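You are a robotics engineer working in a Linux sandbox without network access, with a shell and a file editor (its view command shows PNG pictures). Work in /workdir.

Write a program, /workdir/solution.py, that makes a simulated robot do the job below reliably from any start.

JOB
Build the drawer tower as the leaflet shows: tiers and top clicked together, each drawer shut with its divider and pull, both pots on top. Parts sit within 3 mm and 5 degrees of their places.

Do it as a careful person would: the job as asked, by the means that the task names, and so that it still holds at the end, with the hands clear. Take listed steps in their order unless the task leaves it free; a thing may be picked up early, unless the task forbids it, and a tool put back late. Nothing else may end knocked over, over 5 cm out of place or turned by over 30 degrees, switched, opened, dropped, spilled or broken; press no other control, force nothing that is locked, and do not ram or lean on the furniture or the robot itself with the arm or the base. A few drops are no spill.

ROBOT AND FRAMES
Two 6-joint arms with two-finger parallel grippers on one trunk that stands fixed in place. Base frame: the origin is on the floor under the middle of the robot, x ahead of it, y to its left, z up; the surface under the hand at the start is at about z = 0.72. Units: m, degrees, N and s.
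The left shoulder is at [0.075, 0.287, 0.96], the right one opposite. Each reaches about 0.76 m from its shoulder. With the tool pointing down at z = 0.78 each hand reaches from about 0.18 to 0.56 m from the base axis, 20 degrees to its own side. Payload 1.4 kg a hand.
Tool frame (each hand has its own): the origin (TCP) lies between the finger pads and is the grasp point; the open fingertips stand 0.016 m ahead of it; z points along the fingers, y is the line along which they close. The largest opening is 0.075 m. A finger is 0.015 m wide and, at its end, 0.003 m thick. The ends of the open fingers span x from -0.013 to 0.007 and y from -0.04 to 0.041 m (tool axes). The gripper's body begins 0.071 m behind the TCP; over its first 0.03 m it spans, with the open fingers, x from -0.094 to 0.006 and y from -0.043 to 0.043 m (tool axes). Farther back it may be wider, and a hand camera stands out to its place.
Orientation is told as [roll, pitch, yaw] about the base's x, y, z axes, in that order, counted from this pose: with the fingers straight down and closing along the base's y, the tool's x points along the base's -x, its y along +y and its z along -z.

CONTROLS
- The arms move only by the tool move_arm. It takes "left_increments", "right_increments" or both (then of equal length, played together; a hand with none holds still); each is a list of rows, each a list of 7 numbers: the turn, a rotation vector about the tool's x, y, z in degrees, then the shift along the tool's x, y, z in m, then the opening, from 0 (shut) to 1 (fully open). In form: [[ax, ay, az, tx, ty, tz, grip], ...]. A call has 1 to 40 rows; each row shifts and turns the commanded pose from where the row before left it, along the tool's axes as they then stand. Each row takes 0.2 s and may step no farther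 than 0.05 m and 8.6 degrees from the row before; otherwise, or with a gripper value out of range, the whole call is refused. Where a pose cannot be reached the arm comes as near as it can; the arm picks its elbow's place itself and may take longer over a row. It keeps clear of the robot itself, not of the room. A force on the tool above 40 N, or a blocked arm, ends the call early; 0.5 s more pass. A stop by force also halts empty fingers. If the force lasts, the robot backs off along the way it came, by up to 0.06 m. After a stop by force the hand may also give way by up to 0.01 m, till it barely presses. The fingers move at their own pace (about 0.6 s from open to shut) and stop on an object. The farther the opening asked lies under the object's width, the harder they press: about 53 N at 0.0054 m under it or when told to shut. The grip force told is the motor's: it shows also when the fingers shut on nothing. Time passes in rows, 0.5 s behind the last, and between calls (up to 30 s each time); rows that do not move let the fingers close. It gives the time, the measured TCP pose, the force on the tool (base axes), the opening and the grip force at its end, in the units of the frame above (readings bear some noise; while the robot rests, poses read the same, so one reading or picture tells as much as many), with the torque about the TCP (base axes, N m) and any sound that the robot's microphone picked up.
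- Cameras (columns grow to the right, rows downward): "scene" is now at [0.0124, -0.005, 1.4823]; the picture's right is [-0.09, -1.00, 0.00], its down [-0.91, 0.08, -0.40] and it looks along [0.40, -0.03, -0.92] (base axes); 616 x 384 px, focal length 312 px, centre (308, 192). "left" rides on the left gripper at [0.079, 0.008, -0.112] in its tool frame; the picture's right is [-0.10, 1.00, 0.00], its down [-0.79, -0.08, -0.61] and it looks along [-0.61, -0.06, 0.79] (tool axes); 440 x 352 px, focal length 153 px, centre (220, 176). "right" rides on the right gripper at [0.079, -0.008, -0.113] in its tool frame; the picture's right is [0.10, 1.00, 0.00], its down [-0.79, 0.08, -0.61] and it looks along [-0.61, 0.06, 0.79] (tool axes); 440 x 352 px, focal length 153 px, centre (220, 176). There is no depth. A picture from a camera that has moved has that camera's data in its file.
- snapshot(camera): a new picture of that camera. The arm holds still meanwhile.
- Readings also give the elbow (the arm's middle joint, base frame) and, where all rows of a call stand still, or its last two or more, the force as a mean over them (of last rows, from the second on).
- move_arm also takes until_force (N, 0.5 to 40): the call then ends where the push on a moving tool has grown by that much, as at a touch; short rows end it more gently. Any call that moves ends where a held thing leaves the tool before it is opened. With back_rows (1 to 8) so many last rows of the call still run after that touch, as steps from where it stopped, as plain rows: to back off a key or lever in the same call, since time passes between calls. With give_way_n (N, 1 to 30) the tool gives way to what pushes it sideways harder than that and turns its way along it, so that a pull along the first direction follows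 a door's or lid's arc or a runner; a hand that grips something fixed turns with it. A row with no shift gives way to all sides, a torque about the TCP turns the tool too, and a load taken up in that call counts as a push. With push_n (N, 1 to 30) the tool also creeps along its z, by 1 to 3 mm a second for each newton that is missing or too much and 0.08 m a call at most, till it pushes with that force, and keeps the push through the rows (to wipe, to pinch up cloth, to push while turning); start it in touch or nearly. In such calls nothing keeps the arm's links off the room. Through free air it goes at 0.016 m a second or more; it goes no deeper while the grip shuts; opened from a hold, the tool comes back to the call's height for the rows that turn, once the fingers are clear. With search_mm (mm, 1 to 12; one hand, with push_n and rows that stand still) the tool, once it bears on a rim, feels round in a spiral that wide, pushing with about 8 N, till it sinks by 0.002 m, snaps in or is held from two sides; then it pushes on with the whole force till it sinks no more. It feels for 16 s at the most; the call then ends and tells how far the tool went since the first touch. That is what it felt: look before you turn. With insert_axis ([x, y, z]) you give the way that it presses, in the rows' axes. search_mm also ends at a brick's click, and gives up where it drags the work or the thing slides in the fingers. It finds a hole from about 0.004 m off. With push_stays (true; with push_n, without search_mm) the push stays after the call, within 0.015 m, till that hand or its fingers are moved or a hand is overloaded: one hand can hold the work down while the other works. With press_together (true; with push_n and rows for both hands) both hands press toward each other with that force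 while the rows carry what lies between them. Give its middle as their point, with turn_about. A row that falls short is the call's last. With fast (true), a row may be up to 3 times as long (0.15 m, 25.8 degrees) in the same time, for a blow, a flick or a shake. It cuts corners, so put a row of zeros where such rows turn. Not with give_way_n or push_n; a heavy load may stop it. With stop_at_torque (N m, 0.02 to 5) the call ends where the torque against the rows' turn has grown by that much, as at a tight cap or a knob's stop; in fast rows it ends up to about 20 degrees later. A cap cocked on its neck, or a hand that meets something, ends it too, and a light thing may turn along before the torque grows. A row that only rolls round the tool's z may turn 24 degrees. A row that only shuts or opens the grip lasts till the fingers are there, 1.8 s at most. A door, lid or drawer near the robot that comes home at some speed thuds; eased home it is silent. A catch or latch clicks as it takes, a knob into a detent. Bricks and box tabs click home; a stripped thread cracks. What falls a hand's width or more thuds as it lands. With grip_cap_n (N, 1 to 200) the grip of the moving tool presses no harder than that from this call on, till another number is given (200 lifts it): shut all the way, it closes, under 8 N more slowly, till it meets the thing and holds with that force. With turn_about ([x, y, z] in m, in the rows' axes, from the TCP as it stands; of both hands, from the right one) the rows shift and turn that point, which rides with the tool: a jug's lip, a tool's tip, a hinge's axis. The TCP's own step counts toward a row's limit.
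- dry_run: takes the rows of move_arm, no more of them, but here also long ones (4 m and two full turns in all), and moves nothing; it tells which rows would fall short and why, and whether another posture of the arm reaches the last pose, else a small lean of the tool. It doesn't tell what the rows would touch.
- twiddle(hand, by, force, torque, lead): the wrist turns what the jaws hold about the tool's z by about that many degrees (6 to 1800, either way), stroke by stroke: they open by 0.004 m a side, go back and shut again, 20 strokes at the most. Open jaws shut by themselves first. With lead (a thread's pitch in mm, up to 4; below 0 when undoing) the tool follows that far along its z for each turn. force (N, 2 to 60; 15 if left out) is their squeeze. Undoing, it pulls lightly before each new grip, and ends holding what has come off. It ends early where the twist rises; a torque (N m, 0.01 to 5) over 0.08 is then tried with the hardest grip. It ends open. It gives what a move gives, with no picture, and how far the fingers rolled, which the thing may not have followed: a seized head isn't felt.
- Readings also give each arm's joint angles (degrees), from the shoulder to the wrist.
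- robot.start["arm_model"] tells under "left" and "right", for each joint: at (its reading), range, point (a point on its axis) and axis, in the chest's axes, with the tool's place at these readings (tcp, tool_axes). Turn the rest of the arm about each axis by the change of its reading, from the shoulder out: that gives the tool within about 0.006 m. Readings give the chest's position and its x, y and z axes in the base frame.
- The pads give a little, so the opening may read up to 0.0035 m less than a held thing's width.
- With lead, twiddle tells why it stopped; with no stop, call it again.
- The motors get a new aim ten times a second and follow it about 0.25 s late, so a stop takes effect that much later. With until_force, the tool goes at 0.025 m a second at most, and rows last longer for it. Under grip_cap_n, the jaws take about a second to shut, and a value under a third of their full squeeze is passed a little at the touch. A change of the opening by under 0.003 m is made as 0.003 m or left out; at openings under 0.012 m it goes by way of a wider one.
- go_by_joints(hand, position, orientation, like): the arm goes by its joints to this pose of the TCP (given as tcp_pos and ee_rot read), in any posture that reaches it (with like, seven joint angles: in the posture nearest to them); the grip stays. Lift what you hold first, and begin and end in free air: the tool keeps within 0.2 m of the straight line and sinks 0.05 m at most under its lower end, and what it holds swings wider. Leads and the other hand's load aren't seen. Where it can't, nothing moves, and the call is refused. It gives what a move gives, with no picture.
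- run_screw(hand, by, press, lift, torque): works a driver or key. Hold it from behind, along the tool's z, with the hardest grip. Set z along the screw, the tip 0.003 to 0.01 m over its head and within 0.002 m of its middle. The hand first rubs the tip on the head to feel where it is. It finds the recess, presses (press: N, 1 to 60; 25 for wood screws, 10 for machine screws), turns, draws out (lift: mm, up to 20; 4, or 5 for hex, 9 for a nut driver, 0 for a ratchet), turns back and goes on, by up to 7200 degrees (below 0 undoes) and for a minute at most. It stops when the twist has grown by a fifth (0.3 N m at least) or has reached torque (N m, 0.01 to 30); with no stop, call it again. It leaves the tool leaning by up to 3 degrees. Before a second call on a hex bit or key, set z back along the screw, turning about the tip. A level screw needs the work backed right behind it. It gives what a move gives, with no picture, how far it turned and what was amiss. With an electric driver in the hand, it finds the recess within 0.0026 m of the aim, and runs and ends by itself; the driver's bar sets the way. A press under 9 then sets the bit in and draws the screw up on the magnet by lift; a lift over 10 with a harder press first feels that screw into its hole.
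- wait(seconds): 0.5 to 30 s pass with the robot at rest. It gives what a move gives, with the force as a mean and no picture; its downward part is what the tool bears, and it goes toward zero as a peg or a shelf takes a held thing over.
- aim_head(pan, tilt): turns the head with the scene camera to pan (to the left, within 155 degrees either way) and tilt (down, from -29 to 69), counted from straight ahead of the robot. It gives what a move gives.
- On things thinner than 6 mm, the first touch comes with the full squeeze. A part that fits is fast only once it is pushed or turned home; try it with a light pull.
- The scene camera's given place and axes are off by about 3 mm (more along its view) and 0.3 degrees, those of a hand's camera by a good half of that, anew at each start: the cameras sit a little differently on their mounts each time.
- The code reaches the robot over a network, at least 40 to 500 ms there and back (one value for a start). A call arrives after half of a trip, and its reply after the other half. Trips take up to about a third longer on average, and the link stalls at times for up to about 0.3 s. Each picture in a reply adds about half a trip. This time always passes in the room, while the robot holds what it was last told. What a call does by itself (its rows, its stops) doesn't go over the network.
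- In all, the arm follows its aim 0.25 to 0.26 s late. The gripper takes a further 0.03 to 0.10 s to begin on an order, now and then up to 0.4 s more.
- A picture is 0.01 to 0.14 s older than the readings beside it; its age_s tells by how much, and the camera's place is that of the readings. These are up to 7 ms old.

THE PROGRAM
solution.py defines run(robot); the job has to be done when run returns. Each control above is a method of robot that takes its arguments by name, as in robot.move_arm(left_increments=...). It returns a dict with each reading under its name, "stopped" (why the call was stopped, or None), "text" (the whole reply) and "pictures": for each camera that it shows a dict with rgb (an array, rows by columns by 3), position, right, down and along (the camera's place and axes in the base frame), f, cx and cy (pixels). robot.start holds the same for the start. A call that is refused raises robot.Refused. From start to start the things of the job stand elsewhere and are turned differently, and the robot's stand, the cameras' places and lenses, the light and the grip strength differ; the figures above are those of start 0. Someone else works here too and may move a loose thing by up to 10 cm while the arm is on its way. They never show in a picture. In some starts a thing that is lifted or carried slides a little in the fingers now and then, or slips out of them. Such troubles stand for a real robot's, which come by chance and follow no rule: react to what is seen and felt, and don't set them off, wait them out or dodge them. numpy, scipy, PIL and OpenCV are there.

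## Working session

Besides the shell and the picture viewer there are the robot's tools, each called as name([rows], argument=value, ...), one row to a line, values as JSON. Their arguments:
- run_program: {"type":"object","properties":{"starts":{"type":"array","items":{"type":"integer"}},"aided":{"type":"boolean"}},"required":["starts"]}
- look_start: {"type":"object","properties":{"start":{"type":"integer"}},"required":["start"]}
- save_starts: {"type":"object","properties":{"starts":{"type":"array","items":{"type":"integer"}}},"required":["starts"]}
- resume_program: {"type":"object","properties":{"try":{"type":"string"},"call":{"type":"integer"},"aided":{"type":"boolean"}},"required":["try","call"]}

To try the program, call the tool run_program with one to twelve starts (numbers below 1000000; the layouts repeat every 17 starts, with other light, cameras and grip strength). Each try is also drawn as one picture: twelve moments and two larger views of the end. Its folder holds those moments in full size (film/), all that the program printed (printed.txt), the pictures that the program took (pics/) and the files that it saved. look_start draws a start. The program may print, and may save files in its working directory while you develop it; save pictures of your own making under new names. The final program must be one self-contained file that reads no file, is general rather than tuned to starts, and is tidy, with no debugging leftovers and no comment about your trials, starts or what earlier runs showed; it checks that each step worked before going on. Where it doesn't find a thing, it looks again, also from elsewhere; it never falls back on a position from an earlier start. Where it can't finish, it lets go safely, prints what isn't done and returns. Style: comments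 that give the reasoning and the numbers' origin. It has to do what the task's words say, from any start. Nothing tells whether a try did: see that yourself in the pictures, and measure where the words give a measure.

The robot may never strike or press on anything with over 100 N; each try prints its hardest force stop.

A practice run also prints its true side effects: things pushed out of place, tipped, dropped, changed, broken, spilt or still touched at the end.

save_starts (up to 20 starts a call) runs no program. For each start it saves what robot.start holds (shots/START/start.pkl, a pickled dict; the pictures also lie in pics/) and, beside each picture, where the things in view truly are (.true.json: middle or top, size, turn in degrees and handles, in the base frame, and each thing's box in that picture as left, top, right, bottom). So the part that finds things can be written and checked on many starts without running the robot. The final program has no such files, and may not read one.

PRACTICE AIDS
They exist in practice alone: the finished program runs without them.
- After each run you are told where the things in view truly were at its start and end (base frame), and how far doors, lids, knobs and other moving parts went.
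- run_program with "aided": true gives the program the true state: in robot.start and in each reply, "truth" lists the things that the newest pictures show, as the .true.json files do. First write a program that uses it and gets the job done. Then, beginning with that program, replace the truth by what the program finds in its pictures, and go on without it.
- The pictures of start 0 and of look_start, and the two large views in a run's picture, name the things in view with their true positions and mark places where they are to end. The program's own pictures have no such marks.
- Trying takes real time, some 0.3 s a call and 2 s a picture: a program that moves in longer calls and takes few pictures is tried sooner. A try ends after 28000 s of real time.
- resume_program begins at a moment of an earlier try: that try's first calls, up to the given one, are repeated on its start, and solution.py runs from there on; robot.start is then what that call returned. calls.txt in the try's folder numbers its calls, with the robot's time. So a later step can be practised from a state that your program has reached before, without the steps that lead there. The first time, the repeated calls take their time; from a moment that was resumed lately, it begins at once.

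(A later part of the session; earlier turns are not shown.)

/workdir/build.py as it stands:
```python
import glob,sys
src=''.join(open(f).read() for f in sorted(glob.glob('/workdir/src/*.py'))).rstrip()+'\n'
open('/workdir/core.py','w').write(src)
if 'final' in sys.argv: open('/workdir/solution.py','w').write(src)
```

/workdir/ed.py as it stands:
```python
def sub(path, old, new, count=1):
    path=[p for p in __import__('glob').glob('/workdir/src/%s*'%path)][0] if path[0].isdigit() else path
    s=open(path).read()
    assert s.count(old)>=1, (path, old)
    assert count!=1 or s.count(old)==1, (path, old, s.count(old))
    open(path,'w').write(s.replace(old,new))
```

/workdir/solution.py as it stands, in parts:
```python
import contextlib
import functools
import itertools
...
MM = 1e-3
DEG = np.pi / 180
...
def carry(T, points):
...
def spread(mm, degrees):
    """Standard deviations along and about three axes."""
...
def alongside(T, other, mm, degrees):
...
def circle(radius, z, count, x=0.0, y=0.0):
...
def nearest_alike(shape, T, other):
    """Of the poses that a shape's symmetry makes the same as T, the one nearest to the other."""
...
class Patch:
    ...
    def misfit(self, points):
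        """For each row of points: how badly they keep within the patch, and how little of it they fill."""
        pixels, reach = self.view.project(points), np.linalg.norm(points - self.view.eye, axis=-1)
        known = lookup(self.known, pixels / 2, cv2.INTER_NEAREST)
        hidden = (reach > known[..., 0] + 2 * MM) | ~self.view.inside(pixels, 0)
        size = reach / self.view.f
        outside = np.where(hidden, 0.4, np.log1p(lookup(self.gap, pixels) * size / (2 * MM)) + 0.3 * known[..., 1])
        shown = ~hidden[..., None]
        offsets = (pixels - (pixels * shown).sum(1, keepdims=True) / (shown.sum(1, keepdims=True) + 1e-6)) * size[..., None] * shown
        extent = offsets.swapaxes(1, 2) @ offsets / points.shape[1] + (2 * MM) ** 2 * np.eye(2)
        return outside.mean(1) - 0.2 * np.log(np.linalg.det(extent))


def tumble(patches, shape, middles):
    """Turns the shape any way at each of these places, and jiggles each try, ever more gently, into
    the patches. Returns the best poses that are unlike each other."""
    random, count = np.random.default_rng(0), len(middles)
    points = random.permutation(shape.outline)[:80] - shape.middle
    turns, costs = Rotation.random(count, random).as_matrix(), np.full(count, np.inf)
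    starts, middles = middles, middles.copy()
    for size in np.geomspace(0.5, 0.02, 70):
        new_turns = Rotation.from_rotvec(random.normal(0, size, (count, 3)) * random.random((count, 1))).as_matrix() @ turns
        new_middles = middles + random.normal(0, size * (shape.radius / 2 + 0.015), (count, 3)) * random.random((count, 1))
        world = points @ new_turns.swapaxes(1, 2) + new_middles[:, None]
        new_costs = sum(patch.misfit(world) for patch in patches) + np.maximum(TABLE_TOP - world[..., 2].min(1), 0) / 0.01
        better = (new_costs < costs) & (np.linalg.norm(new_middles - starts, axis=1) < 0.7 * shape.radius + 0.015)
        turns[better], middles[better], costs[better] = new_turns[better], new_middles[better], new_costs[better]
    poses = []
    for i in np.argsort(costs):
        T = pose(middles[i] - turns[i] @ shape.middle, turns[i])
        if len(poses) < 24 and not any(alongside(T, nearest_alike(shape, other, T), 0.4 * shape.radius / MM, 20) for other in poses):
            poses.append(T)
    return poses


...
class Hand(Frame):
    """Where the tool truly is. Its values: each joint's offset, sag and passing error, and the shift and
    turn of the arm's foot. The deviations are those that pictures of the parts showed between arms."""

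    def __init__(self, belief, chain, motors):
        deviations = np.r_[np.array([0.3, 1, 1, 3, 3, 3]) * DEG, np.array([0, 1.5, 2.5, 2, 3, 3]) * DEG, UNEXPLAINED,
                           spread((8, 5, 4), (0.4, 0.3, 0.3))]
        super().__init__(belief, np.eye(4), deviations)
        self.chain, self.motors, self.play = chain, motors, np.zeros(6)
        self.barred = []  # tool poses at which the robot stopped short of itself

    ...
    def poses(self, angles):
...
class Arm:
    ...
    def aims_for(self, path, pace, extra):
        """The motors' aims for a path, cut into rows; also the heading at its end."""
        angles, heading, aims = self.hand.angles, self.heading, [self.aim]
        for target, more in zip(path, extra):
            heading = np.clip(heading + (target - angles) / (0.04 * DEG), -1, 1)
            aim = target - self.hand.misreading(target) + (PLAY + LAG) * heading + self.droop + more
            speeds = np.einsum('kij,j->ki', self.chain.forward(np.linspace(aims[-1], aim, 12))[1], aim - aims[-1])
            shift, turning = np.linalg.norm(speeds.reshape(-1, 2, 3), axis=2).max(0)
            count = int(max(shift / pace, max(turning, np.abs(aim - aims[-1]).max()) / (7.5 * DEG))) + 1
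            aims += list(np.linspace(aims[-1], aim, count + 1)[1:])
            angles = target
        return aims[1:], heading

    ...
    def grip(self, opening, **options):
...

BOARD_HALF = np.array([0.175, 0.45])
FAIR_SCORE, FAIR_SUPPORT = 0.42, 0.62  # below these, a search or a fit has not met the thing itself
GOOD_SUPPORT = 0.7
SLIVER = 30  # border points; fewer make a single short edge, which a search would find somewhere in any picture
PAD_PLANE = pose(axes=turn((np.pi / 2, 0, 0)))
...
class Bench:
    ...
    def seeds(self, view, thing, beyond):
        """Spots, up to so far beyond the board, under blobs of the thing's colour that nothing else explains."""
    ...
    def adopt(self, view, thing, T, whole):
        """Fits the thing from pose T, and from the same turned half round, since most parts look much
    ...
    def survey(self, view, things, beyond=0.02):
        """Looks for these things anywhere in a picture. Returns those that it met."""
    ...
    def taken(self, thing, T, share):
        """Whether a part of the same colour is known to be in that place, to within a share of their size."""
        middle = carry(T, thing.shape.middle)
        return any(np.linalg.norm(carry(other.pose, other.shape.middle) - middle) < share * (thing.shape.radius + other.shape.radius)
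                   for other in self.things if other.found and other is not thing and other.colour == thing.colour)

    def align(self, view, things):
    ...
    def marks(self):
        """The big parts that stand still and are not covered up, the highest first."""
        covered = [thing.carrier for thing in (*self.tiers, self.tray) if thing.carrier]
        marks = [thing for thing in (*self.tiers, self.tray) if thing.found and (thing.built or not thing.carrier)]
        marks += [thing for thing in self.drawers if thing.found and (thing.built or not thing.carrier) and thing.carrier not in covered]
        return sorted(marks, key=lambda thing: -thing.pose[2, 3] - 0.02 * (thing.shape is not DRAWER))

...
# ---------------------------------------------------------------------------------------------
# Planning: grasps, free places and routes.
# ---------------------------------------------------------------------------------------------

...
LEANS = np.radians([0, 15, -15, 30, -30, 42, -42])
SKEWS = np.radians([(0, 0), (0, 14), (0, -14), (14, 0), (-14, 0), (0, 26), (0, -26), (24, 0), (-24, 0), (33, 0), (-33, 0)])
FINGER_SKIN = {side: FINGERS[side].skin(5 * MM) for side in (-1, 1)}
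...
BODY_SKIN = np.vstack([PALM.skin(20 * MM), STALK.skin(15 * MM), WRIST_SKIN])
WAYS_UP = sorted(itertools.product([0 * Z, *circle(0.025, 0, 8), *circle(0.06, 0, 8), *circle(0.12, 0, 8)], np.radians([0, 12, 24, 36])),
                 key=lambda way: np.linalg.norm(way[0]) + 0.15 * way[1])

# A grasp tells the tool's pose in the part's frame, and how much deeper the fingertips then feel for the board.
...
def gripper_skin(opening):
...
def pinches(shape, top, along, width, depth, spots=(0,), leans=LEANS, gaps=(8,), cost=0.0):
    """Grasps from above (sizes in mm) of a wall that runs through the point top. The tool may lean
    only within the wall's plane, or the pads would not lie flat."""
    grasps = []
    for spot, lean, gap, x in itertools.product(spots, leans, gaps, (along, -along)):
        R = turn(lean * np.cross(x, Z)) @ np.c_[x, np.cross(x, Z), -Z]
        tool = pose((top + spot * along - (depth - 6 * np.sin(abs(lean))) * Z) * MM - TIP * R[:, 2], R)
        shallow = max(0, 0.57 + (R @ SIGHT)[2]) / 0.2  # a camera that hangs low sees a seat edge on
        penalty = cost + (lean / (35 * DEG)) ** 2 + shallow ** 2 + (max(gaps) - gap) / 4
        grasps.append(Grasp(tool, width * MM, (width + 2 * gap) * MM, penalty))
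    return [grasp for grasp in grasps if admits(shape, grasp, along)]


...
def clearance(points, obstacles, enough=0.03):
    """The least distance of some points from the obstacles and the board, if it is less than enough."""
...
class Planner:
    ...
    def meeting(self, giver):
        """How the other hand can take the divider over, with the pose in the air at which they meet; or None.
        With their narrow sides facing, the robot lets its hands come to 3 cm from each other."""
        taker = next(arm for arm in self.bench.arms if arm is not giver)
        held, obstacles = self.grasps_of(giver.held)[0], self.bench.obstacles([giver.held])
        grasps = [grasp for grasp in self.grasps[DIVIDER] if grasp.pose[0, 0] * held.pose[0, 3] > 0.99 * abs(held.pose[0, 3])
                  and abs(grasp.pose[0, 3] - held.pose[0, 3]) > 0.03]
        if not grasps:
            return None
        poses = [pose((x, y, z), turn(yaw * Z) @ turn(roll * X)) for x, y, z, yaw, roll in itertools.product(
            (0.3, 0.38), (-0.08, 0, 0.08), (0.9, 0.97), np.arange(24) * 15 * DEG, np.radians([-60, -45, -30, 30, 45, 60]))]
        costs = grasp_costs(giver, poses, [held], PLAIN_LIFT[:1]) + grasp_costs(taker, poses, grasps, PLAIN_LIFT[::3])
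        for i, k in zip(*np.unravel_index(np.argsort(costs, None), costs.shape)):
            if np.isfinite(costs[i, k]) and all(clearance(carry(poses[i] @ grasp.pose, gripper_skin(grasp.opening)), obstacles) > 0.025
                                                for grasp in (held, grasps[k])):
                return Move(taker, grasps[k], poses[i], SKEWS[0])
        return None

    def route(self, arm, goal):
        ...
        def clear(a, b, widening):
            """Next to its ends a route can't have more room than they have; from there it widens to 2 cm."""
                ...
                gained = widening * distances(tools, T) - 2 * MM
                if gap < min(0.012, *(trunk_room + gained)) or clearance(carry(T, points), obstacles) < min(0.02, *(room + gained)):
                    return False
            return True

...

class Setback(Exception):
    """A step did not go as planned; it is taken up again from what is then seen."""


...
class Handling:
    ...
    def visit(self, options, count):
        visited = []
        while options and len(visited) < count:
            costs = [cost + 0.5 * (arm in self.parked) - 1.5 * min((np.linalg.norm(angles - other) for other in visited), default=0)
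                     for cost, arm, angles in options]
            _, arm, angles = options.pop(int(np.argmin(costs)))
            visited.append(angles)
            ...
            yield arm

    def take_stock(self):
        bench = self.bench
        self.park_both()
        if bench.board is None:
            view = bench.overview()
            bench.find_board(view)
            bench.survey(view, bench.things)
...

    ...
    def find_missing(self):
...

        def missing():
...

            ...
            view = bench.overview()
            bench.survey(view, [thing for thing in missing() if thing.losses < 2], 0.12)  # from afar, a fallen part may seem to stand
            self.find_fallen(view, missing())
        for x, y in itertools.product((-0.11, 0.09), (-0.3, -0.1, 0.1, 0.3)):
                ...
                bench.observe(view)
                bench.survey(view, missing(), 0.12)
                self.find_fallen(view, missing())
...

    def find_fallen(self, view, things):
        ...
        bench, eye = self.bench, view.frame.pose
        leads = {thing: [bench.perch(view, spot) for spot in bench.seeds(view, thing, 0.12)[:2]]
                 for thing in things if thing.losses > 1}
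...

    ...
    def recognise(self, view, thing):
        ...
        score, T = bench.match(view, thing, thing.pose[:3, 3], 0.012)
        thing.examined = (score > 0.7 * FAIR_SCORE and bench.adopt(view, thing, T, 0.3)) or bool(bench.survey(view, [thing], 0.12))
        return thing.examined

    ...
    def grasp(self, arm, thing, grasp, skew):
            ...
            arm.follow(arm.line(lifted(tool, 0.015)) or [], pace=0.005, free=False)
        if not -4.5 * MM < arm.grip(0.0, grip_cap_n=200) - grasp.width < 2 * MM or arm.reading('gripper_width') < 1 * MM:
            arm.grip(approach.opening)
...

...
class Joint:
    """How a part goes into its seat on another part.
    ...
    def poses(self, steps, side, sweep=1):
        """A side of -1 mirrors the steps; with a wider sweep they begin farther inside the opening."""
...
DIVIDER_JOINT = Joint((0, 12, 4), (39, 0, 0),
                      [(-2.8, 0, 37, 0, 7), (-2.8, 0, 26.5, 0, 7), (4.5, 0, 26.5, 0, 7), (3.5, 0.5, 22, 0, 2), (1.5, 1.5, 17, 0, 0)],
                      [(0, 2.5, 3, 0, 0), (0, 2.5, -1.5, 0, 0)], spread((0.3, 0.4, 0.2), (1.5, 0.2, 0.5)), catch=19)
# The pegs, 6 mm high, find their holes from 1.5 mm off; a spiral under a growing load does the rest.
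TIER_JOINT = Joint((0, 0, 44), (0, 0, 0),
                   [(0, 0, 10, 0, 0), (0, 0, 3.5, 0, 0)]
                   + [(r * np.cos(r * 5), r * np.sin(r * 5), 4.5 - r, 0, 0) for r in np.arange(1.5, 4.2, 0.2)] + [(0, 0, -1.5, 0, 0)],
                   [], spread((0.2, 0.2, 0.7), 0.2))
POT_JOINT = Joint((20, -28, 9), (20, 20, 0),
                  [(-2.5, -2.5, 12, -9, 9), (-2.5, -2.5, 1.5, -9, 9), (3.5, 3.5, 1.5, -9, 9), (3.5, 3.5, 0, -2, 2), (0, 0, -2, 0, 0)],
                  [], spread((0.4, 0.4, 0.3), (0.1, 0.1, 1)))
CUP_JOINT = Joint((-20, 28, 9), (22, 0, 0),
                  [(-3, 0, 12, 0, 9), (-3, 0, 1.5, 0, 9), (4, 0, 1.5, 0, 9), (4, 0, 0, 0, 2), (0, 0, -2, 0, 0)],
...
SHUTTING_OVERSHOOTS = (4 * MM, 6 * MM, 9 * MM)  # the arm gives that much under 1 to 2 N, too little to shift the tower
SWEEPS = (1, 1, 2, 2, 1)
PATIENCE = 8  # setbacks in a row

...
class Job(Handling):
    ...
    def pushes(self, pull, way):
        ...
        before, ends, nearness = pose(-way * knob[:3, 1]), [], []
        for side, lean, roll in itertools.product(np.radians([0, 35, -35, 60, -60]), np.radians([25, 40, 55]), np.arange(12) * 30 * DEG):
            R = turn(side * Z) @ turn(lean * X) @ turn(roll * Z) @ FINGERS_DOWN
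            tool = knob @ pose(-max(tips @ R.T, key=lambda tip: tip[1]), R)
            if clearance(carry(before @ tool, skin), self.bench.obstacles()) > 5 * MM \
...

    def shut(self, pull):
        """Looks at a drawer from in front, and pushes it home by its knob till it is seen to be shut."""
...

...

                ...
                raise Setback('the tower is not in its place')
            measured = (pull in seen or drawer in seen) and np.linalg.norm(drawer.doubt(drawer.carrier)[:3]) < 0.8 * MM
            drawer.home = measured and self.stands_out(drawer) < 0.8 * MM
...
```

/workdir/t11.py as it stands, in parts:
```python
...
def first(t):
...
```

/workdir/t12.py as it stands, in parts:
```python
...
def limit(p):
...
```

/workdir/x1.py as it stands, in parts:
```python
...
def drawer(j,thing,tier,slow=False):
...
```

```bash
cd /workdir && python3 - <<'E'
from ed import sub
sub('10', 'import contextlib\n', '''"""Builds the drawer tower in the leaflet's order: for each tier its drawer, pull and divider and then
the next tier, last the top tray and the two pots. At the end each drawer is pushed shut.

The arms' readings are off by more than the fits allow, and the forces they tell are mostly friction.
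So each step goes by sight: every picture refines one joint estimate of the parts' poses and of the arms'
errors. A step counts as done once it has been seen or heard to be; else it is taken up again.
"""

import contextlib
''')
sub('30', '''        offsets = (pixels - (pixels * shown).sum(1, keepdims=True) / (shown.sum(1, keepdims=True) + 1e-6)) * size[..., None] * shown
''', '''        middle = (pixels * shown).sum(1, keepdims=True) / (shown.sum(1, keepdims=True) + 1e-6)
        offsets = (pixels - middle) * size[..., None] * shown
''')
sub('30', '''        if len(poses) < 24 and not any(alongside(T, nearest_alike(shape, other, T), 0.4 * shape.radius / MM, 20) for other in poses):
''', '''        if len(poses) < 24 and not any(alongside(T, nearest_alike(shape, other, T), 0.4 * shape.radius / MM, 20)
                                       for other in poses):
''')
sub('50', '''        return any(np.linalg.norm(carry(other.pose, other.shape.middle) - middle) < share * (thing.shape.radius + other.shape.radius)
''', '''        return any(np.linalg.norm(carry(other.pose, other.shape.middle) - middle)
                   < share * (thing.shape.radius + other.shape.radius)
''')
sub('50', '''        marks = [thing for thing in (*self.tiers, self.tray) if thing.found and (thing.built or not thing.carrier)]
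        marks += [thing for thing in self.drawers if thing.found and (thing.built or not thing.carrier) and thing.carrier not in covered]
''', '''        big = [*self.tiers, self.tray, *(drawer for drawer in self.drawers if drawer.carrier not in covered)]
        marks = [thing for thing in big if thing.found and (thing.built or not thing.carrier)]
''')
sub('60', '''WAYS_UP = sorted(itertools.product([0 * Z, *circle(0.025, 0, 8), *circle(0.06, 0, 8), *circle(0.12, 0, 8)], np.radians([0, 12, 24, 36])),
''', '''WAYS_UP = sorted(itertools.product([0 * Z, *circle(0.025, 0, 8), *circle(0.06, 0, 8), *circle(0.12, 0, 8)],
                                   np.radians([0, 12, 24, 36])),
''')
sub('60', '''    grasps = []
    for (spot, cost), end, face, lean, short in itertools.product(((32, 6), (38, 7), (8, 20), (-8, 20)), (1, -1), (1, -1), LEANS[:3], (2, 6)):
''', '''    grasps, spots = [], ((32, 6), (38, 7), (8, 20), (-8, 20))
    for (spot, cost), end, face, lean, short in itertools.product(spots, (1, -1), (1, -1), LEANS[:3], (2, 6)):
''')
sub('60', '''            if np.isfinite(costs[i, k]) and all(clearance(carry(poses[i] @ grasp.pose, gripper_skin(grasp.opening)), obstacles) > 0.025
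                                                for grasp in (held, grasps[k])):
''', '''            grippers = (carry(poses[i] @ grasp.pose, gripper_skin(grasp.opening)) for grasp in (held, grasps[k]))
            if np.isfinite(costs[i, k]) and all(clearance(points, obstacles) > 0.025 for points in grippers):
''')
sub('60', '''                if gap < min(0.012, *(trunk_room + gained)) or clearance(carry(T, points), obstacles) < min(0.02, *(room + gained)):
''', '''                if gap < min(0.012, *(trunk_room + gained)) \\
                        or clearance(carry(T, points), obstacles) < min(0.02, *(room + gained)):
''')
sub('70', '''            costs = [cost + 0.5 * (arm in self.parked) - 1.5 * min((np.linalg.norm(angles - other) for other in visited), default=0)
''', '''            costs = [cost + 0.5 * (arm in self.parked)
                     - 1.5 * min((np.linalg.norm(angles - other) for other in visited), default=0)
''')
sub('70', '''            bench.survey(view, [thing for thing in missing() if thing.losses < 2], 0.12)  # from afar, a fallen part may seem to stand
''', '''            # From afar, a fallen part may seem to stand.
            bench.survey(view, [thing for thing in missing() if thing.losses < 2], ASTRAY)
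''')
sub('70', '''        thing.examined = (score > 0.7 * FAIR_SCORE and bench.adopt(view, thing, T, 0.3)) or bool(bench.survey(view, [thing], 0.12))
''', '''        in_place = score > 0.7 * FAIR_SCORE and bench.adopt(view, thing, T, 0.3)
        thing.examined = in_place or bool(bench.survey(view, [thing], ASTRAY))
''')
sub('70', 'bench.survey(view, missing(), 0.12)', 'bench.survey(view, missing(), ASTRAY)')
sub('70', 'bench.seeds(view, thing, 0.12)', 'bench.seeds(view, thing, ASTRAY)')
sub('70', '''class Setback(Exception):''', '''ASTRAY = 0.12  # how far beyond the board a lost part is sought: someone may move it by 10 cm


class Setback(Exception):''')
sub('80', '''                      [(-2.8, 0, 37, 0, 7), (-2.8, 0, 26.5, 0, 7), (4.5, 0, 26.5, 0, 7), (3.5, 0.5, 22, 0, 2), (1.5, 1.5, 17, 0, 0)],
''', '''                      [(-2.8, 0, 37, 0, 7), (-2.8, 0, 26.5, 0, 7), (4.5, 0, 26.5, 0, 7), (3.5, 0.5, 22, 0, 2),
                       (1.5, 1.5, 17, 0, 0)],
''')
sub('80', '''TIER_JOINT = Joint((0, 0, 44), (0, 0, 0),
                   [(0, 0, 10, 0, 0), (0, 0, 3.5, 0, 0)]
                   + [(r * np.cos(r * 5), r * np.sin(r * 5), 4.5 - r, 0, 0) for r in np.arange(1.5, 4.2, 0.2)] + [(0, 0, -1.5, 0, 0)],
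                   [], spread((0.2, 0.2, 0.7), 0.2))
''', '''SPIRAL = [(r * np.cos(r * 5), r * np.sin(r * 5), 4.5 - r, 0, 0) for r in np.arange(1.5, 4.2, 0.2)]
TIER_JOINT = Joint((0, 0, 44), (0, 0, 0), [(0, 0, 10, 0, 0), (0, 0, 3.5, 0, 0), *SPIRAL, (0, 0, -1.5, 0, 0)],
                   [], spread((0.2, 0.2, 0.7), 0.2))
# The rims of the pots' sockets are 6 mm high.
''')
sub('80', '''                  [(-2.5, -2.5, 12, -9, 9), (-2.5, -2.5, 1.5, -9, 9), (3.5, 3.5, 1.5, -9, 9), (3.5, 3.5, 0, -2, 2), (0, 0, -2, 0, 0)],
''', '''                  [(-2.5, -2.5, 12, -9, 9), (-2.5, -2.5, 1.5, -9, 9), (3.5, 3.5, 1.5, -9, 9), (3.5, 3.5, 0, -2, 2),
                   (0, 0, -2, 0, 0)],
''')
sub('80', '''        for side, lean, roll in itertools.product(np.radians([0, 35, -35, 60, -60]), np.radians([25, 40, 55]), np.arange(12) * 30 * DEG):
''', '''        for side, lean, roll in itertools.product(np.radians([0, 35, -35, 60, -60]), np.radians([25, 40, 55]),
                                                  np.arange(12) * 30 * DEG):
''')
sub('80', '''        bench = self.bench
        return ([f'the {thing.name} is not built in' for thing in bench.things if not thing.built]
                + [f'the {thing.name} was not heard to click' for thing in (*bench.tiers[1:], bench.tray) if thing.built and not thing.home]
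''', '''        bench = self.bench
        stacked = [thing for thing in (*bench.tiers[1:], bench.tray) if thing.built]
        return ([f'the {thing.name} is not built in' for thing in bench.things if not thing.built]
                + [f'the {thing.name} was not heard to click' for thing in stacked if not thing.home]
''')
sub('40', 'The deviations are those that pictures of the parts showed between arms.', 'The deviations are the spread among such arms, measured with their cameras.')
sub('60', '''# Planning: grasps, free places and routes.
''', '''# Planning: grasps, free places and routes. Options are ranked by costs that add up. A cost of 1 is
# one mild drawback, such as a tool that leans by 35 degrees or a joint 8 degrees from its limit.
''')
sub('60', '''SKEWS = np.radians(''', '''# How far the pads may be tipped and twisted against a part where no square grasp is in reach.
SKEWS = np.radians(''')
sub('60', '''WAYS_UP = sorted(''', '''# Shifts and leans with which a hand may rise from either end of a route, the plainest first.
WAYS_UP = sorted(''')
sub('80', '''SWEEPS = (1, 1, 2, 2, 1)
''', '''SWEEPS = (1, 1, 2, 2, 1)  # one for each try: from either side, then again allowing for twice the error
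''')
sub('50', '''BOARD_HALF = np.array([0.175, 0.45])
''', '''BOARD_HALF = np.array([0.175, 0.45])  # the board measures 35 by 90 cm
''')
sub('50', '''GOOD_SUPPORT = 0.7
''', '''GOOD_SUPPORT = 0.7  # a true fit has nearly all its border on edges; the rest allows for shadows and glare
''')
sub('70', '''        if not -4.5 * MM < arm.grip(0.0''', '''        # The pads give, so the opening may read up to 3.5 mm less than the part's width.
        if not -4.5 * MM < arm.grip(0.0''')
sub('40', '''        """The motors' aims for a path, cut into rows; also the heading at its end."""
''', '''        """The motors' aims for a path, cut into rows (which may turn by 8.6 degrees); also the heading at its end."""
''')
sub('80', '''            measured = (pull in seen or drawer in seen)''', '''            # Shut to 0.8 mm and known to as much leaves a safe margin to the 3 mm that are allowed.
            measured = (pull in seen or drawer in seen)''')
E
python3 build.py final; awk 'length>130' solution.py | wc -l; diff <(cat src_056/*.py) solution.py | grep -c '^[<>]'; python3 -c "import solution"; grep -n '#' solution.py | grep -v -- '-----' | cut -c1-150 | sed -n '1,200p' | wc -l
```

```text
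0
86
95
```

```bash
cd /workdir && cp solution.py sol_057.py && md5sum solution.py
```

```text
151cb10fa20448c9a7aafcde79ffe319  solution.py
```

run_program(starts=[400,401,402,403,404,405,406,407,408,409,410,411])

```text
start 400: the program ran to its end; ended at 765 s after 429 calls; force stops 0; side effects: none; picture: runs/057_start400/film.png
truly, at the start (base frame, m): drawer tier middle [0.596, 0.001, 0.751], turned -107.0 degrees; drawer pull middle [0.32, -0.155, 0.736], turned -6.0 degrees; small drawer middle [0.375, 0.2, 0.743], turned -94.0 degrees; drawer divider middle [0.585, -0.28, 0.741], turned -90.0 degrees; drawer pull middle [0.298, -0.25, 0.736], turned 124.0 degrees; small drawer middle [0.403, -0.066, 0.743], turned -89.0 degrees; drawer divider middle [0.533, -0.28, 0.741], turned -90.0 degrees; drawer divider middle [0.481, -0.28, 0.741], turned -90.0 degrees; drawer pull middle [0.345, -0.283, 0.736], turned 105.0 degrees; small drawer middle [0.405, 0.395, 0.743], turned -138.0 degrees; pen cup middle [0.434, -0.178, 0.756], turned -3.0 degrees; clip pot middle [0.456, 0.073, 0.743], turned -111.0 degrees; drawer tier middle [0.569, 0.362, 0.751], turned -88.0 degrees; drawer tier middle [0.52, 0.186, 0.751], turned 82.0 degrees; top tray middle [0.545, -0.14, 0.736], turned -94.0 degrees; work board middle [0.46, 0.02, 0.727], turned -90.0 degrees
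truly, at the end (base frame, m): drawer tier middle [0.369, -0.018, 0.751], turned -46.0 degrees; drawer pull middle [0.32, -0.064, 0.757], turned -46.0 degrees; small drawer middle [0.367, -0.019, 0.75], turned -46.0 degrees; drawer pull middle [0.321, -0.065, 0.802], turned -46.0 degrees; small drawer middle [0.368, -0.02, 0.795], turned -46.0 degrees; drawer pull middle [0.321, -0.065, 0.846], turned -46.0 degrees; small drawer middle [0.368, -0.019, 0.839], turned -46.0 degrees; pen cup middle [0.375, 0.016, 0.898], turned -4.0 degrees; clip pot middle [0.362, -0.052, 0.885], turned -136.0 degrees; drawer tier middle [0.369, -0.018, 0.795], turned -46.0 degrees; drawer tier middle [0.369, -0.018, 0.839], turned -46.0 degrees; top tray middle [0.369, -0.018, 0.869], turned -46.0 degrees
The drawer tower is built.

start 401: the program ran to its end; ended at 714 s after 406 calls; force stops 0; side effects: none; picture: runs/057_start401/film.png
truly, at the start (base frame, m): drawer tier middle [0.482, 0.001, 0.751], turned -90.0 degrees; drawer pull middle [0.34, -0.219, 0.736], turned -117.0 degrees; small drawer middle [0.307, 0.148, 0.743], turned 4.0 degrees; drawer divider middle [0.537, -0.299, 0.741], turned -90.0 degrees; drawer pull middle [0.372, -0.168, 0.736], turned 23.0 degrees; small drawer middle [0.337, -0.056, 0.743], turned -89.0 degrees; drawer divider middle [0.485, -0.299, 0.741], turned -90.0 degrees; drawer divider middle [0.433, -0.299, 0.741], turned -90.0 degrees; drawer pull middle [0.274, -0.347, 0.736], turned -132.0 degrees; small drawer middle [0.318, 0.376, 0.743], turned 78.0 degrees; pen cup middle [0.276, -0.199, 0.756], turned -115.0 degrees; clip pot middle [0.322, 0.028, 0.743], turned -86.0 degrees; drawer tier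 middle [0.561, 0.362, 0.751], turned 161.0 degrees; drawer tier middle [0.498, 0.156, 0.751], turned -86.0 degrees; top tray middle [0.507, -0.18, 0.736], turned -94.0 degrees; work board middle [0.412, 0.001, 0.727], turned -90.0 degrees
truly, at the end (base frame, m): drawer tier middle [0.339, -0.019, 0.751], turned -45.0 degrees; drawer pull middle [0.292, -0.066, 0.802], turned -45.0 degrees; small drawer middle [0.338, -0.021, 0.75], turned -45.0 degrees; drawer pull middle [0.292, -0.066, 0.757], turned -45.0 degrees; small drawer middle [0.338, -0.021, 0.795], turned -45.0 degrees; drawer pull middle [0.292, -0.066, 0.846], turned -45.0 degrees; small drawer middle [0.338, -0.02, 0.839], turned -45.0 degrees; pen cup middle [0.345, 0.015, 0.898], turned -161.0 degrees; clip pot middle [0.333, -0.053, 0.885], turned -45.0 degrees; drawer tier middle [0.339, -0.019, 0.795], turned -45.0 degrees; drawer tier middle [0.339, -0.019, 0.839], turned -45.0 degrees; top tray middle [0.339, -0.019, 0.869], turned -45.0 degrees
The drawer tower is built.

start 402: the program ran to its end; ended at 755 s after 417 calls; force stops 0; side effects: none; picture: runs/057_start402/film.png
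truly, at the start (base frame, m): drawer tier middle [0.518, 0.03, 0.751], turned -91.0 degrees; drawer pull middle [0.329, -0.319, 0.736], turned -27.0 degrees; small drawer middle [0.367, 0.232, 0.743], turned -172.0 degrees; drawer divider middle [0.57, -0.27, 0.741], turned -91.0 degrees; drawer pull middle [0.424, -0.258, 0.736], turned -111.0 degrees; small drawer middle [0.343, -0.023, 0.743], turned -87.0 degrees; drawer divider middle [0.518, -0.27, 0.741], turned -91.0 degrees; drawer divider middle [0.466, -0.269, 0.741], turned -91.0 degrees; drawer pull middle [0.29, -0.206, 0.736], turned -8.0 degrees; small drawer middle [0.377, 0.382, 0.743], turned -24.0 degrees; pen cup middle [0.326, -0.15, 0.756], turned -145.0 degrees; clip pot middle [0.361, 0.13, 0.743], turned 80.0 degrees; drawer tier middle [0.632, 0.357, 0.751], turned -40.0 degrees; drawer tier middle [0.544, 0.176, 0.751], turned -37.0 degrees; top tray middle [0.515, -0.124, 0.736], turned 146.0 degrees; work board middle [0.448, 0.031, 0.727], turned -91.0 degrees
truly, at the end (base frame, m): drawer tier middle [0.362, -0.016, 0.751], turned -45.0 degrees; drawer pull middle [0.314, -0.063, 0.846], turned -45.0 degrees; small drawer middle [0.361, -0.017, 0.75], turned -45.0 degrees; drawer pull middle [0.314, -0.063, 0.802], turned -45.0 degrees; small drawer middle [0.361, -0.017, 0.795], turned -45.0 degrees; drawer pull middle [0.314, -0.062, 0.757], turned -45.0 degrees; small drawer middle [0.361, -0.017, 0.839], turned -45.0 degrees; pen cup middle [0.367, 0.018, 0.898], turned 169.0 degrees; clip pot middle [0.357, -0.05, 0.885], turned 45.0 degrees; drawer tier middle [0.362, -0.016, 0.795], turned -45.0 degrees; drawer tier middle [0.362, -0.016, 0.839], turned -45.0 degrees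; top tray middle [0.362, -0.016, 0.869], turned -45.0 degrees
Setback: the clip pot has been moved
The drawer tower is built.

start 403: the program ran to its end; ended at 769 s after 458 calls; force stops 0; side effects: none; picture: runs/057_start403/film.png
truly, at the start (base frame, m): drawer tier middle [0.455, 0.008, 0.751], turned 73.0 degrees; drawer pull middle [0.267, -0.221, 0.736], turned 92.0 degrees; small drawer middle [0.335, 0.225, 0.743], turned 40.0 degrees; drawer divider middle [0.54, -0.273, 0.741], turned -89.0 degrees; drawer pull middle [0.339, -0.327, 0.736], turned 151.0 degrees; small drawer middle [0.305, -0.033, 0.743], turned -85.0 degrees; drawer divider middle [0.488, -0.274, 0.741], turned -89.0 degrees; drawer divider middle [0.436, -0.275, 0.741], turned -89.0 degrees; drawer pull middle [0.305, -0.142, 0.736], turned 39.0 degrees; small drawer middle [0.307, 0.379, 0.743], turned 166.0 degrees; pen cup middle [0.38, -0.137, 0.756], turned -139.0 degrees; clip pot middle [0.316, 0.096, 0.743], turned -124.0 degrees; drawer tier middle [0.526, 0.328, 0.751], turned 163.0 degrees; drawer tier middle [0.491, 0.181, 0.751], turned -85.0 degrees; top tray middle [0.514, -0.16, 0.736], turned 94.0 degrees; work board middle [0.409, 0.024, 0.727], turned -89.0 degrees
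truly, at the end (base frame, m): drawer tier middle [0.35, -0.022, 0.751], turned -46.0 degrees; drawer pull middle [0.302, -0.068, 0.757], turned -46.0 degrees; small drawer middle [0.349, -0.024, 0.795], turned -46.0 degrees; drawer pull middle [0.302, -0.069, 0.846], turned -47.0 degrees; small drawer middle [0.349, -0.024, 0.75], turned -46.0 degrees; drawer pull middle [0.302, -0.068, 0.802], turned -46.0 degrees; small drawer middle [0.349, -0.023, 0.839], turned -47.0 degrees; pen cup middle [0.357, 0.012, 0.898], turned 174.0 degrees; clip pot middle [0.343, -0.056, 0.885], turned -136.0 degrees; drawer tier middle [0.35, -0.022, 0.795], turned -46.0 degrees; drawer tier middle [0.35, -0.022, 0.839], turned -46.0 degrees; top tray middle [0.35, -0.022, 0.869], turned -47.0 degrees
The drawer tower is built.

start 404: the program ran to its end; ended at 724 s after 428 calls; force stops 0; side effects: none; picture: runs/057_start404/film.png
truly, at the start (base frame, m): drawer tier middle [0.469, -0.072, 0.751], turned -90.0 degrees; drawer pull middle [0.274, -0.203, 0.736], turned 42.0 degrees; small drawer middle [0.305, 0.135, 0.743], turned 60.0 degrees; drawer divider middle [0.524, -0.372, 0.741], turned -90.0 degrees; drawer pull middle [0.253, -0.277, 0.736], turned -69.0 degrees; small drawer middle [0.313, -0.121, 0.743], turned 92.0 degrees; drawer divider middle [0.472, -0.372, 0.741], turned -90.0 degrees; drawer divider middle [0.42, -0.371, 0.741], turned -90.0 degrees; drawer pull middle [0.361, -0.332, 0.736], turned 134.0 degrees; small drawer middle [0.31, 0.288, 0.743], turned 125.0 degrees; pen cup middle [0.346, -0.22, 0.756], turned 127.0 degrees; clip pot middle [0.301, -0.033, 0.743], turned -98.0 degrees; drawer tier middle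 [0.463, 0.342, 0.751], turned 176.0 degrees; drawer tier middle [0.514, 0.076, 0.751], turned 48.0 degrees; top tray middle [0.54, -0.226, 0.736], turned -94.0 degrees; work board middle [0.399, -0.071, 0.727], turned -90.0 degrees
truly, at the end (base frame, m): drawer tier middle [0.343, -0.02, 0.751], turned -45.0 degrees; drawer pull middle [0.296, -0.067, 0.757], turned -45.0 degrees; small drawer middle [0.343, -0.021, 0.75], turned -45.0 degrees; drawer divider middle [0.351, -0.012, 0.84], turned -45.0 degrees; drawer pull middle [0.296, -0.067, 0.802], turned -45.0 degrees; small drawer middle [0.342, -0.021, 0.839], turned -45.0 degrees; drawer pull middle [0.296, -0.067, 0.846], turned -45.0 degrees; small drawer middle [0.343, -0.021, 0.795], turned -45.0 degrees; pen cup middle [0.349, 0.014, 0.898], turned 172.0 degrees; clip pot middle [0.338, -0.054, 0.885], turned -135.0 degrees; drawer tier middle [0.343, -0.02, 0.795], turned -45.0 degrees; drawer tier middle [0.343, -0.02, 0.839], turned -45.0 degrees; top tray middle [0.343, -0.02, 0.869], turned -45.0 degrees
The drawer tower is built.

start 405: the program ran to its end; ended at 1008 s after 469 calls; force stops 0; side effects: none; picture: runs/057_start405/film.png
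truly, at the start (base frame, m): drawer tier middle [0.486, 0.076, 0.751], turned -91.0 degrees; drawer pull middle [0.299, -0.144, 0.736], turned 5.0 degrees; small drawer middle [0.335, 0.26, 0.743], turned -95.0 degrees; drawer divider middle [0.534, -0.225, 0.741], turned -91.0 degrees; drawer pull middle [0.358, -0.213, 0.736], turned -6.0 degrees; small drawer middle [0.338, -0.033, 0.743], turned 23.0 degrees; drawer divider middle [0.482, -0.224, 0.741], turned -91.0 degrees; drawer divider middle [0.43, -0.223, 0.741], turned -91.0 degrees; drawer pull middle [0.241, -0.025, 0.736], turned 124.0 degrees; small drawer middle [0.322, 0.468, 0.743], turned -38.0 degrees; pen cup middle [0.269, -0.257, 0.756], turned 100.0 degrees; clip pot middle [0.334, 0.16, 0.743], turned -37.0 degrees; drawer tier middle [0.529, 0.4, 0.751], turned -62.0 degrees; drawer tier middle [0.53, 0.218, 0.751], turned 96.0 degrees; top tray middle [0.505, -0.072, 0.736], turned 95.0 degrees; work board middle [0.416, 0.078, 0.727], turned -91.0 degrees
truly, at the end (base frame, m): drawer tier middle [0.345, -0.023, 0.751], turned -45.0 degrees; drawer pull middle [0.297, -0.07, 0.802], turned -45.0 degrees; small drawer middle [0.344, -0.024, 0.75], turned -45.0 degrees; drawer pull middle [0.297, -0.07, 0.846], turned -45.0 degrees; small drawer middle [0.344, -0.024, 0.795], turned -45.0 degrees; drawer pull middle [0.298, -0.07, 0.757], turned -45.0 degrees; small drawer middle [0.343, -0.024, 0.839], turned -45.0 degrees; pen cup middle [0.35, 0.011, 0.898], turned 55.0 degrees; clip pot middle [0.339, -0.056, 0.885], turned -135.0 degrees; drawer tier middle [0.345, -0.023, 0.795], turned -45.0 degrees; drawer tier middle [0.345, -0.023, 0.839], turned -45.0 degrees; top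 tray middle [0.345, -0.023, 0.869], turned -45.0 degrees
The drawer tower is built.

start 406: the program ran to its end; ended at 812 s after 440 calls; force stops 0; side effects: none; picture: runs/057_start406/film.png
truly, at the start (base frame, m): drawer tier middle [0.582, -0.079, 0.751], turned -90.0 degrees; drawer pull middle [0.462, -0.305, 0.736], turned -103.0 degrees; small drawer middle [0.386, 0.065, 0.743], turned 98.0 degrees; drawer divider middle [0.637, -0.378, 0.741], turned -90.0 degrees; drawer pull middle [0.359, -0.337, 0.736], turned 10.0 degrees; small drawer middle [0.421, -0.133, 0.743], turned 83.0 degrees; drawer divider middle [0.585, -0.379, 0.741], turned -90.0 degrees; drawer divider middle [0.533, -0.379, 0.741], turned -90.0 degrees; drawer pull middle [0.355, -0.383, 0.736], turned -113.0 degrees; small drawer middle [0.395, 0.205, 0.743], turned 8.0 degrees; pen cup middle [0.449, -0.233, 0.756], turned -5.0 degrees; clip pot middle [0.417, -0.024, 0.743], turned -78.0 degrees; drawer tier middle [0.582, 0.297, 0.751], turned -66.0 degrees; drawer tier middle [0.573, 0.047, 0.751], turned -98.0 degrees; top tray middle [0.577, -0.254, 0.736], turned 173.0 degrees; work board middle [0.512, -0.079, 0.727], turned -90.0 degrees
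truly, at the end (base frame, m): drawer tier middle [0.423, -0.076, 0.751], turned -45.0 degrees; drawer pull middle [0.375, -0.123, 0.757], turned -45.0 degrees; small drawer middle [0.422, -0.077, 0.75], turned -45.0 degrees; drawer divider middle [0.43, -0.068, 0.84], turned -45.0 degrees; drawer pull middle [0.375, -0.123, 0.802], turned -46.0 degrees; small drawer middle [0.421, -0.077, 0.839], turned -45.0 degrees; drawer pull middle [0.375, -0.123, 0.846], turned -45.0 degrees; small drawer middle [0.421, -0.077, 0.795], turned -46.0 degrees; pen cup middle [0.428, -0.042, 0.898], turned -6.0 degrees; clip pot middle [0.417, -0.11, 0.885], turned -135.0 degrees; drawer tier middle [0.423, -0.076, 0.795], turned -45.0 degrees; drawer tier middle [0.423, -0.076, 0.839], turned -45.0 degrees; top tray middle [0.423, -0.076, 0.869], turned -45.0 degrees
The drawer tower is built.

start 407: the program ran to its end; ended at 700 s after 435 calls; force stops 0; side effects: none; picture: runs/057_start407/film.png
truly, at the start (base frame, m): drawer tier middle [0.428, 0.101, 0.751], turned -89.0 degrees; drawer pull middle [0.189, -0.072, 0.736], turned 118.0 degrees; small drawer middle [0.271, 0.279, 0.743], turned -93.0 degrees; drawer divider middle [0.487, -0.199, 0.741], turned -89.0 degrees; drawer pull middle [0.295, -0.188, 0.736], turned 59.0 degrees; small drawer middle [0.293, 0.026, 0.743], turned -180.0 degrees; drawer divider middle [0.435, -0.199, 0.741], turned -89.0 degrees; drawer divider middle [0.383, -0.2, 0.741], turned -89.0 degrees; drawer pull middle [0.232, -0.193, 0.736], turned 163.0 degrees; small drawer middle [0.223, 0.395, 0.743], turned -97.0 degrees; pen cup middle [0.307, -0.112, 0.756], turned -103.0 degrees; clip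 pot middle [0.306, 0.141, 0.743], turned 140.0 degrees; drawer tier middle [0.465, 0.443, 0.751], turned -35.0 degrees; drawer tier middle [0.441, 0.256, 0.751], turned -85.0 degrees; top tray middle [0.493, -0.031, 0.736], turned -74.0 degrees; work board middle [0.358, 0.1, 0.727], turned -89.0 degrees
truly, at the end (base frame, m): drawer tier middle [0.345, 0.021, 0.751], turned -44.0 degrees; drawer pull middle [0.299, -0.027, 0.846], turned -44.0 degrees; small drawer middle [0.344, 0.02, 0.75], turned -44.0 degrees; drawer divider middle [0.352, 0.029, 0.84], turned 136.0 degrees; drawer pull middle [0.298, -0.027, 0.757], turned -44.0 degrees; small drawer middle [0.344, 0.02, 0.795], turned -44.0 degrees; drawer pull middle [0.299, -0.027, 0.802], turned -44.0 degrees; small drawer middle [0.344, 0.02, 0.839], turned -44.0 degrees; pen cup middle [0.307, -0.112, 0.756], turned -103.0 degrees; clip pot middle [0.306, 0.141, 0.743], turned 140.0 degrees; drawer tier middle [0.345, 0.021, 0.795], turned -44.0 degrees; drawer tier middle [0.345, 0.021, 0.839], turned -44.0 degrees; top tray middle [0.423, -0.012, 0.779], turned -49.0 degrees; work board middle [0.358, 0.1, 0.727], turned -89.0 degrees
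Setback: the top tray has slipped out
Setback: there is no way to grasp the top tray
Setback: there is no way to grasp the top tray
Setback: there is no way to grasp the top tray
Setback: there is no way to grasp the top tray
Setback: there is no way to grasp the top tray
Setback: there is no way to grasp the top tray
Setback: there is no way to grasp the top tray
Not done: the top tray is not built in; the clip pot is not built in; the pen cup is not built in; a drawer was not seen shut; a drawer was not seen shut; a drawer was not seen shut.

start 408: the program ran to its end; ended at 813 s after 449 calls; force stops 0; side effects: none; picture: runs/057_start408/film.png
truly, at the start (base frame, m): drawer tier middle [0.399, -0.083, 0.751], turned -9.0 degrees; drawer pull middle [0.336, -0.334, 0.736], turned -94.0 degrees; small drawer middle [0.229, 0.146, 0.743], turned 134.0 degrees; drawer divider middle [0.48, -0.366, 0.741], turned -90.0 degrees; drawer pull middle [0.273, -0.417, 0.736], turned 90.0 degrees; small drawer middle [0.251, -0.12, 0.743], turned -86.0 degrees; drawer divider middle [0.428, -0.366, 0.741], turned -90.0 degrees; drawer divider middle [0.376, -0.366, 0.741], turned -90.0 degrees; drawer pull middle [0.208, -0.275, 0.736], turned 106.0 degrees; small drawer middle [0.246, 0.327, 0.743], turned -35.0 degrees; pen cup middle [0.204, -0.377, 0.756], turned -73.0 degrees; clip pot middle [0.286, -0.001, 0.743], turned 94.0 degrees; drawer tier middle [0.467, 0.332, 0.751], turned 136.0 degrees; drawer tier middle [0.479, 0.089, 0.751], turned -70.0 degrees; top tray middle [0.449, -0.24, 0.736], turned -74.0 degrees; work board middle [0.356, -0.066, 0.727], turned -90.0 degrees
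truly, at the end (base frame, m): drawer tier middle [0.345, -0.023, 0.751], turned -45.0 degrees; drawer pull middle [0.298, -0.071, 0.802], turned -45.0 degrees; small drawer middle [0.344, -0.024, 0.795], turned -45.0 degrees; drawer pull middle [0.298, -0.07, 0.846], turned -45.0 degrees; small drawer middle [0.343, -0.024, 0.75], turned -45.0 degrees; drawer pull middle [0.297, -0.07, 0.757], turned -45.0 degrees; small drawer middle [0.344, -0.024, 0.839], turned -45.0 degrees; pen cup middle [0.351, 0.012, 0.898], turned 62.0 degrees; clip pot middle [0.339, -0.056, 0.885], turned 45.0 degrees; drawer tier middle [0.345, -0.023, 0.795], turned -45.0 degrees; drawer tier middle [0.345, -0.023, 0.839], turned -45.0 degrees; top tray middle [0.345, -0.023, 0.869], turned -45.0 degrees
The drawer tower is built.

start 409: the program ran to its end; ended at 1014 s after 501 calls; force stops 0; side effects: none; picture: runs/057_start409/film.png
truly, at the start (base frame, m): drawer tier middle [0.428, -0.024, 0.751], turned -89.0 degrees; drawer pull middle [0.296, -0.273, 0.736], turned 97.0 degrees; small drawer middle [0.311, 0.165, 0.743], turned 35.0 degrees; drawer divider middle [0.491, -0.323, 0.741], turned -89.0 degrees; drawer pull middle [0.199, -0.228, 0.736], turned -104.0 degrees; small drawer middle [0.255, -0.084, 0.743], turned -85.0 degrees; drawer divider middle [0.439, -0.324, 0.741], turned -89.0 degrees; drawer divider middle [0.387, -0.325, 0.741], turned -89.0 degrees; drawer pull middle [0.308, -0.373, 0.736], turned 168.0 degrees; small drawer middle [0.226, 0.316, 0.743], turned 169.0 degrees; pen cup middle [0.286, -0.184, 0.756], turned -69.0 degrees; clip pot middle [0.31, 0.048, 0.743], turned 12.0 degrees; drawer tier middle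 [0.466, 0.338, 0.751], turned 29.0 degrees; drawer tier middle [0.492, 0.112, 0.751], turned 84.0 degrees; top tray middle [0.486, -0.184, 0.736], turned 37.0 degrees; work board middle [0.358, -0.026, 0.727], turned -89.0 degrees
truly, at the end (base frame, m): drawer tier middle [0.343, -0.023, 0.751], turned -43.0 degrees; drawer pull middle [0.297, -0.072, 0.802], turned -43.0 degrees; small drawer middle [0.342, -0.024, 0.75], turned -43.0 degrees; drawer divider middle [0.351, -0.016, 0.84], turned 137.0 degrees; drawer pull middle [0.297, -0.071, 0.757], turned -43.0 degrees; small drawer middle [0.342, -0.025, 0.839], turned -43.0 degrees; drawer pull middle [0.297, -0.072, 0.846], turned -43.0 degrees; small drawer middle [0.342, -0.025, 0.795], turned -43.0 degrees; pen cup middle [0.348, 0.011, 0.898], turned -113.0 degrees; clip pot middle [0.338, -0.057, 0.885], turned -133.0 degrees; drawer tier middle [0.343, -0.023, 0.795], turned -43.0 degrees; drawer tier middle [0.343, -0.023, 0.839], turned -43.0 degrees; top tray middle [0.343, -0.023, 0.869], turned -43.0 degrees
The drawer tower is built.

start 410: the program ran to its end; ended at 740 s after 414 calls; force stops 0; side effects: none; picture: runs/057_start410/film.png
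truly, at the start (base frame, m): drawer tier middle [0.522, 0.004, 0.751], turned -91.0 degrees; drawer pull middle [0.339, -0.223, 0.736], turned -103.0 degrees; small drawer middle [0.336, 0.172, 0.743], turned -139.0 degrees; drawer divider middle [0.571, -0.297, 0.741], turned -91.0 degrees; drawer pull middle [0.291, -0.215, 0.736], turned -63.0 degrees; small drawer middle [0.346, -0.047, 0.743], turned -87.0 degrees; drawer divider middle [0.519, -0.296, 0.741], turned -91.0 degrees; drawer divider middle [0.467, -0.295, 0.741], turned -91.0 degrees; drawer pull middle [0.32, -0.308, 0.736], turned 21.0 degrees; small drawer middle [0.336, 0.401, 0.743], turned 151.0 degrees; pen cup middle [0.404, -0.189, 0.756], turned -79.0 degrees; clip pot middle [0.358, 0.063, 0.743], turned -79.0 degrees; drawer tier middle [0.573, 0.354, 0.751], turned -96.0 degrees; drawer tier middle [0.497, 0.149, 0.751], turned 83.0 degrees; top tray middle [0.531, -0.137, 0.736], turned -81.0 degrees; work board middle [0.452, 0.006, 0.727], turned -91.0 degrees
truly, at the end (base frame, m): drawer tier middle [0.362, -0.055, 0.751], turned -46.0 degrees; drawer pull middle [0.315, -0.102, 0.757], turned -46.0 degrees; small drawer middle [0.362, -0.056, 0.75], turned -46.0 degrees; drawer pull middle [0.314, -0.101, 0.802], turned -46.0 degrees; small drawer middle [0.362, -0.056, 0.795], turned -46.0 degrees; drawer pull middle [0.314, -0.101, 0.846], turned -46.0 degrees; small drawer middle [0.361, -0.056, 0.839], turned -46.0 degrees; pen cup middle [0.369, -0.021, 0.898], turned -76.0 degrees; clip pot middle [0.356, -0.089, 0.885], turned -46.0 degrees; drawer tier middle [0.362, -0.055, 0.795], turned -46.0 degrees; drawer tier middle [0.362, -0.055, 0.839], turned -46.0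 degrees; top tray middle [0.362, -0.055, 0.869], turned -46.0 degrees
The drawer tower is built.

start 411: the program ran to its end; ended at 764 s after 449 calls; force stops 0; side effects: none; picture: runs/057_start411/film.png
truly, at the start (base frame, m): drawer tier middle [0.48, -0.08, 0.751], turned -90.0 degrees; drawer pull middle [0.297, -0.324, 0.736], turned -65.0 degrees; small drawer middle [0.296, 0.156, 0.743], turned -134.0 degrees; drawer divider middle [0.535, -0.38, 0.741], turned -90.0 degrees; drawer pull middle [0.286, -0.411, 0.736], turned -28.0 degrees; small drawer middle [0.305, -0.135, 0.743], turned -86.0 degrees; drawer divider middle [0.483, -0.38, 0.741], turned -90.0 degrees; drawer divider middle [0.431, -0.38, 0.741], turned -90.0 degrees; drawer pull middle [0.377, -0.267, 0.736], turned 31.0 degrees; small drawer middle [0.302, 0.328, 0.743], turned 159.0 degrees; pen cup middle [0.247, -0.253, 0.756], turned 140.0 degrees; clip pot middle [0.358, -0.037, 0.743], turned 63.0 degrees; drawer tier middle [0.534, 0.246, 0.751], turned -152.0 degrees; drawer tier middle [0.495, 0.075, 0.751], turned -86.0 degrees; top tray middle [0.545, -0.22, 0.736], turned -111.0 degrees; work board middle [0.41, -0.08, 0.727], turned -90.0 degrees
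truly, at the end (base frame, m): drawer tier middle [0.344, -0.022, 0.751], turned -46.0 degrees; drawer pull middle [0.297, -0.069, 0.802], turned -46.0 degrees; small drawer middle [0.344, -0.024, 0.795], turned -46.0 degrees; drawer pull middle [0.296, -0.069, 0.846], turned -46.0 degrees; small drawer middle [0.344, -0.024, 0.75], turned -46.0 degrees; drawer pull middle [0.296, -0.069, 0.757], turned -46.0 degrees; small drawer middle [0.343, -0.024, 0.839], turned -46.0 degrees; pen cup middle [0.35, 0.012, 0.898], turned 95.0 degrees; clip pot middle [0.338, -0.056, 0.885], turned 134.0 degrees; drawer tier middle [0.344, -0.022, 0.795], turned -46.0 degrees; drawer tier middle [0.344, -0.022, 0.839], turned -46.0 degrees; top tray middle [0.344, -0.022, 0.869], turned -46.0 degrees
The drawer tower is built.
```

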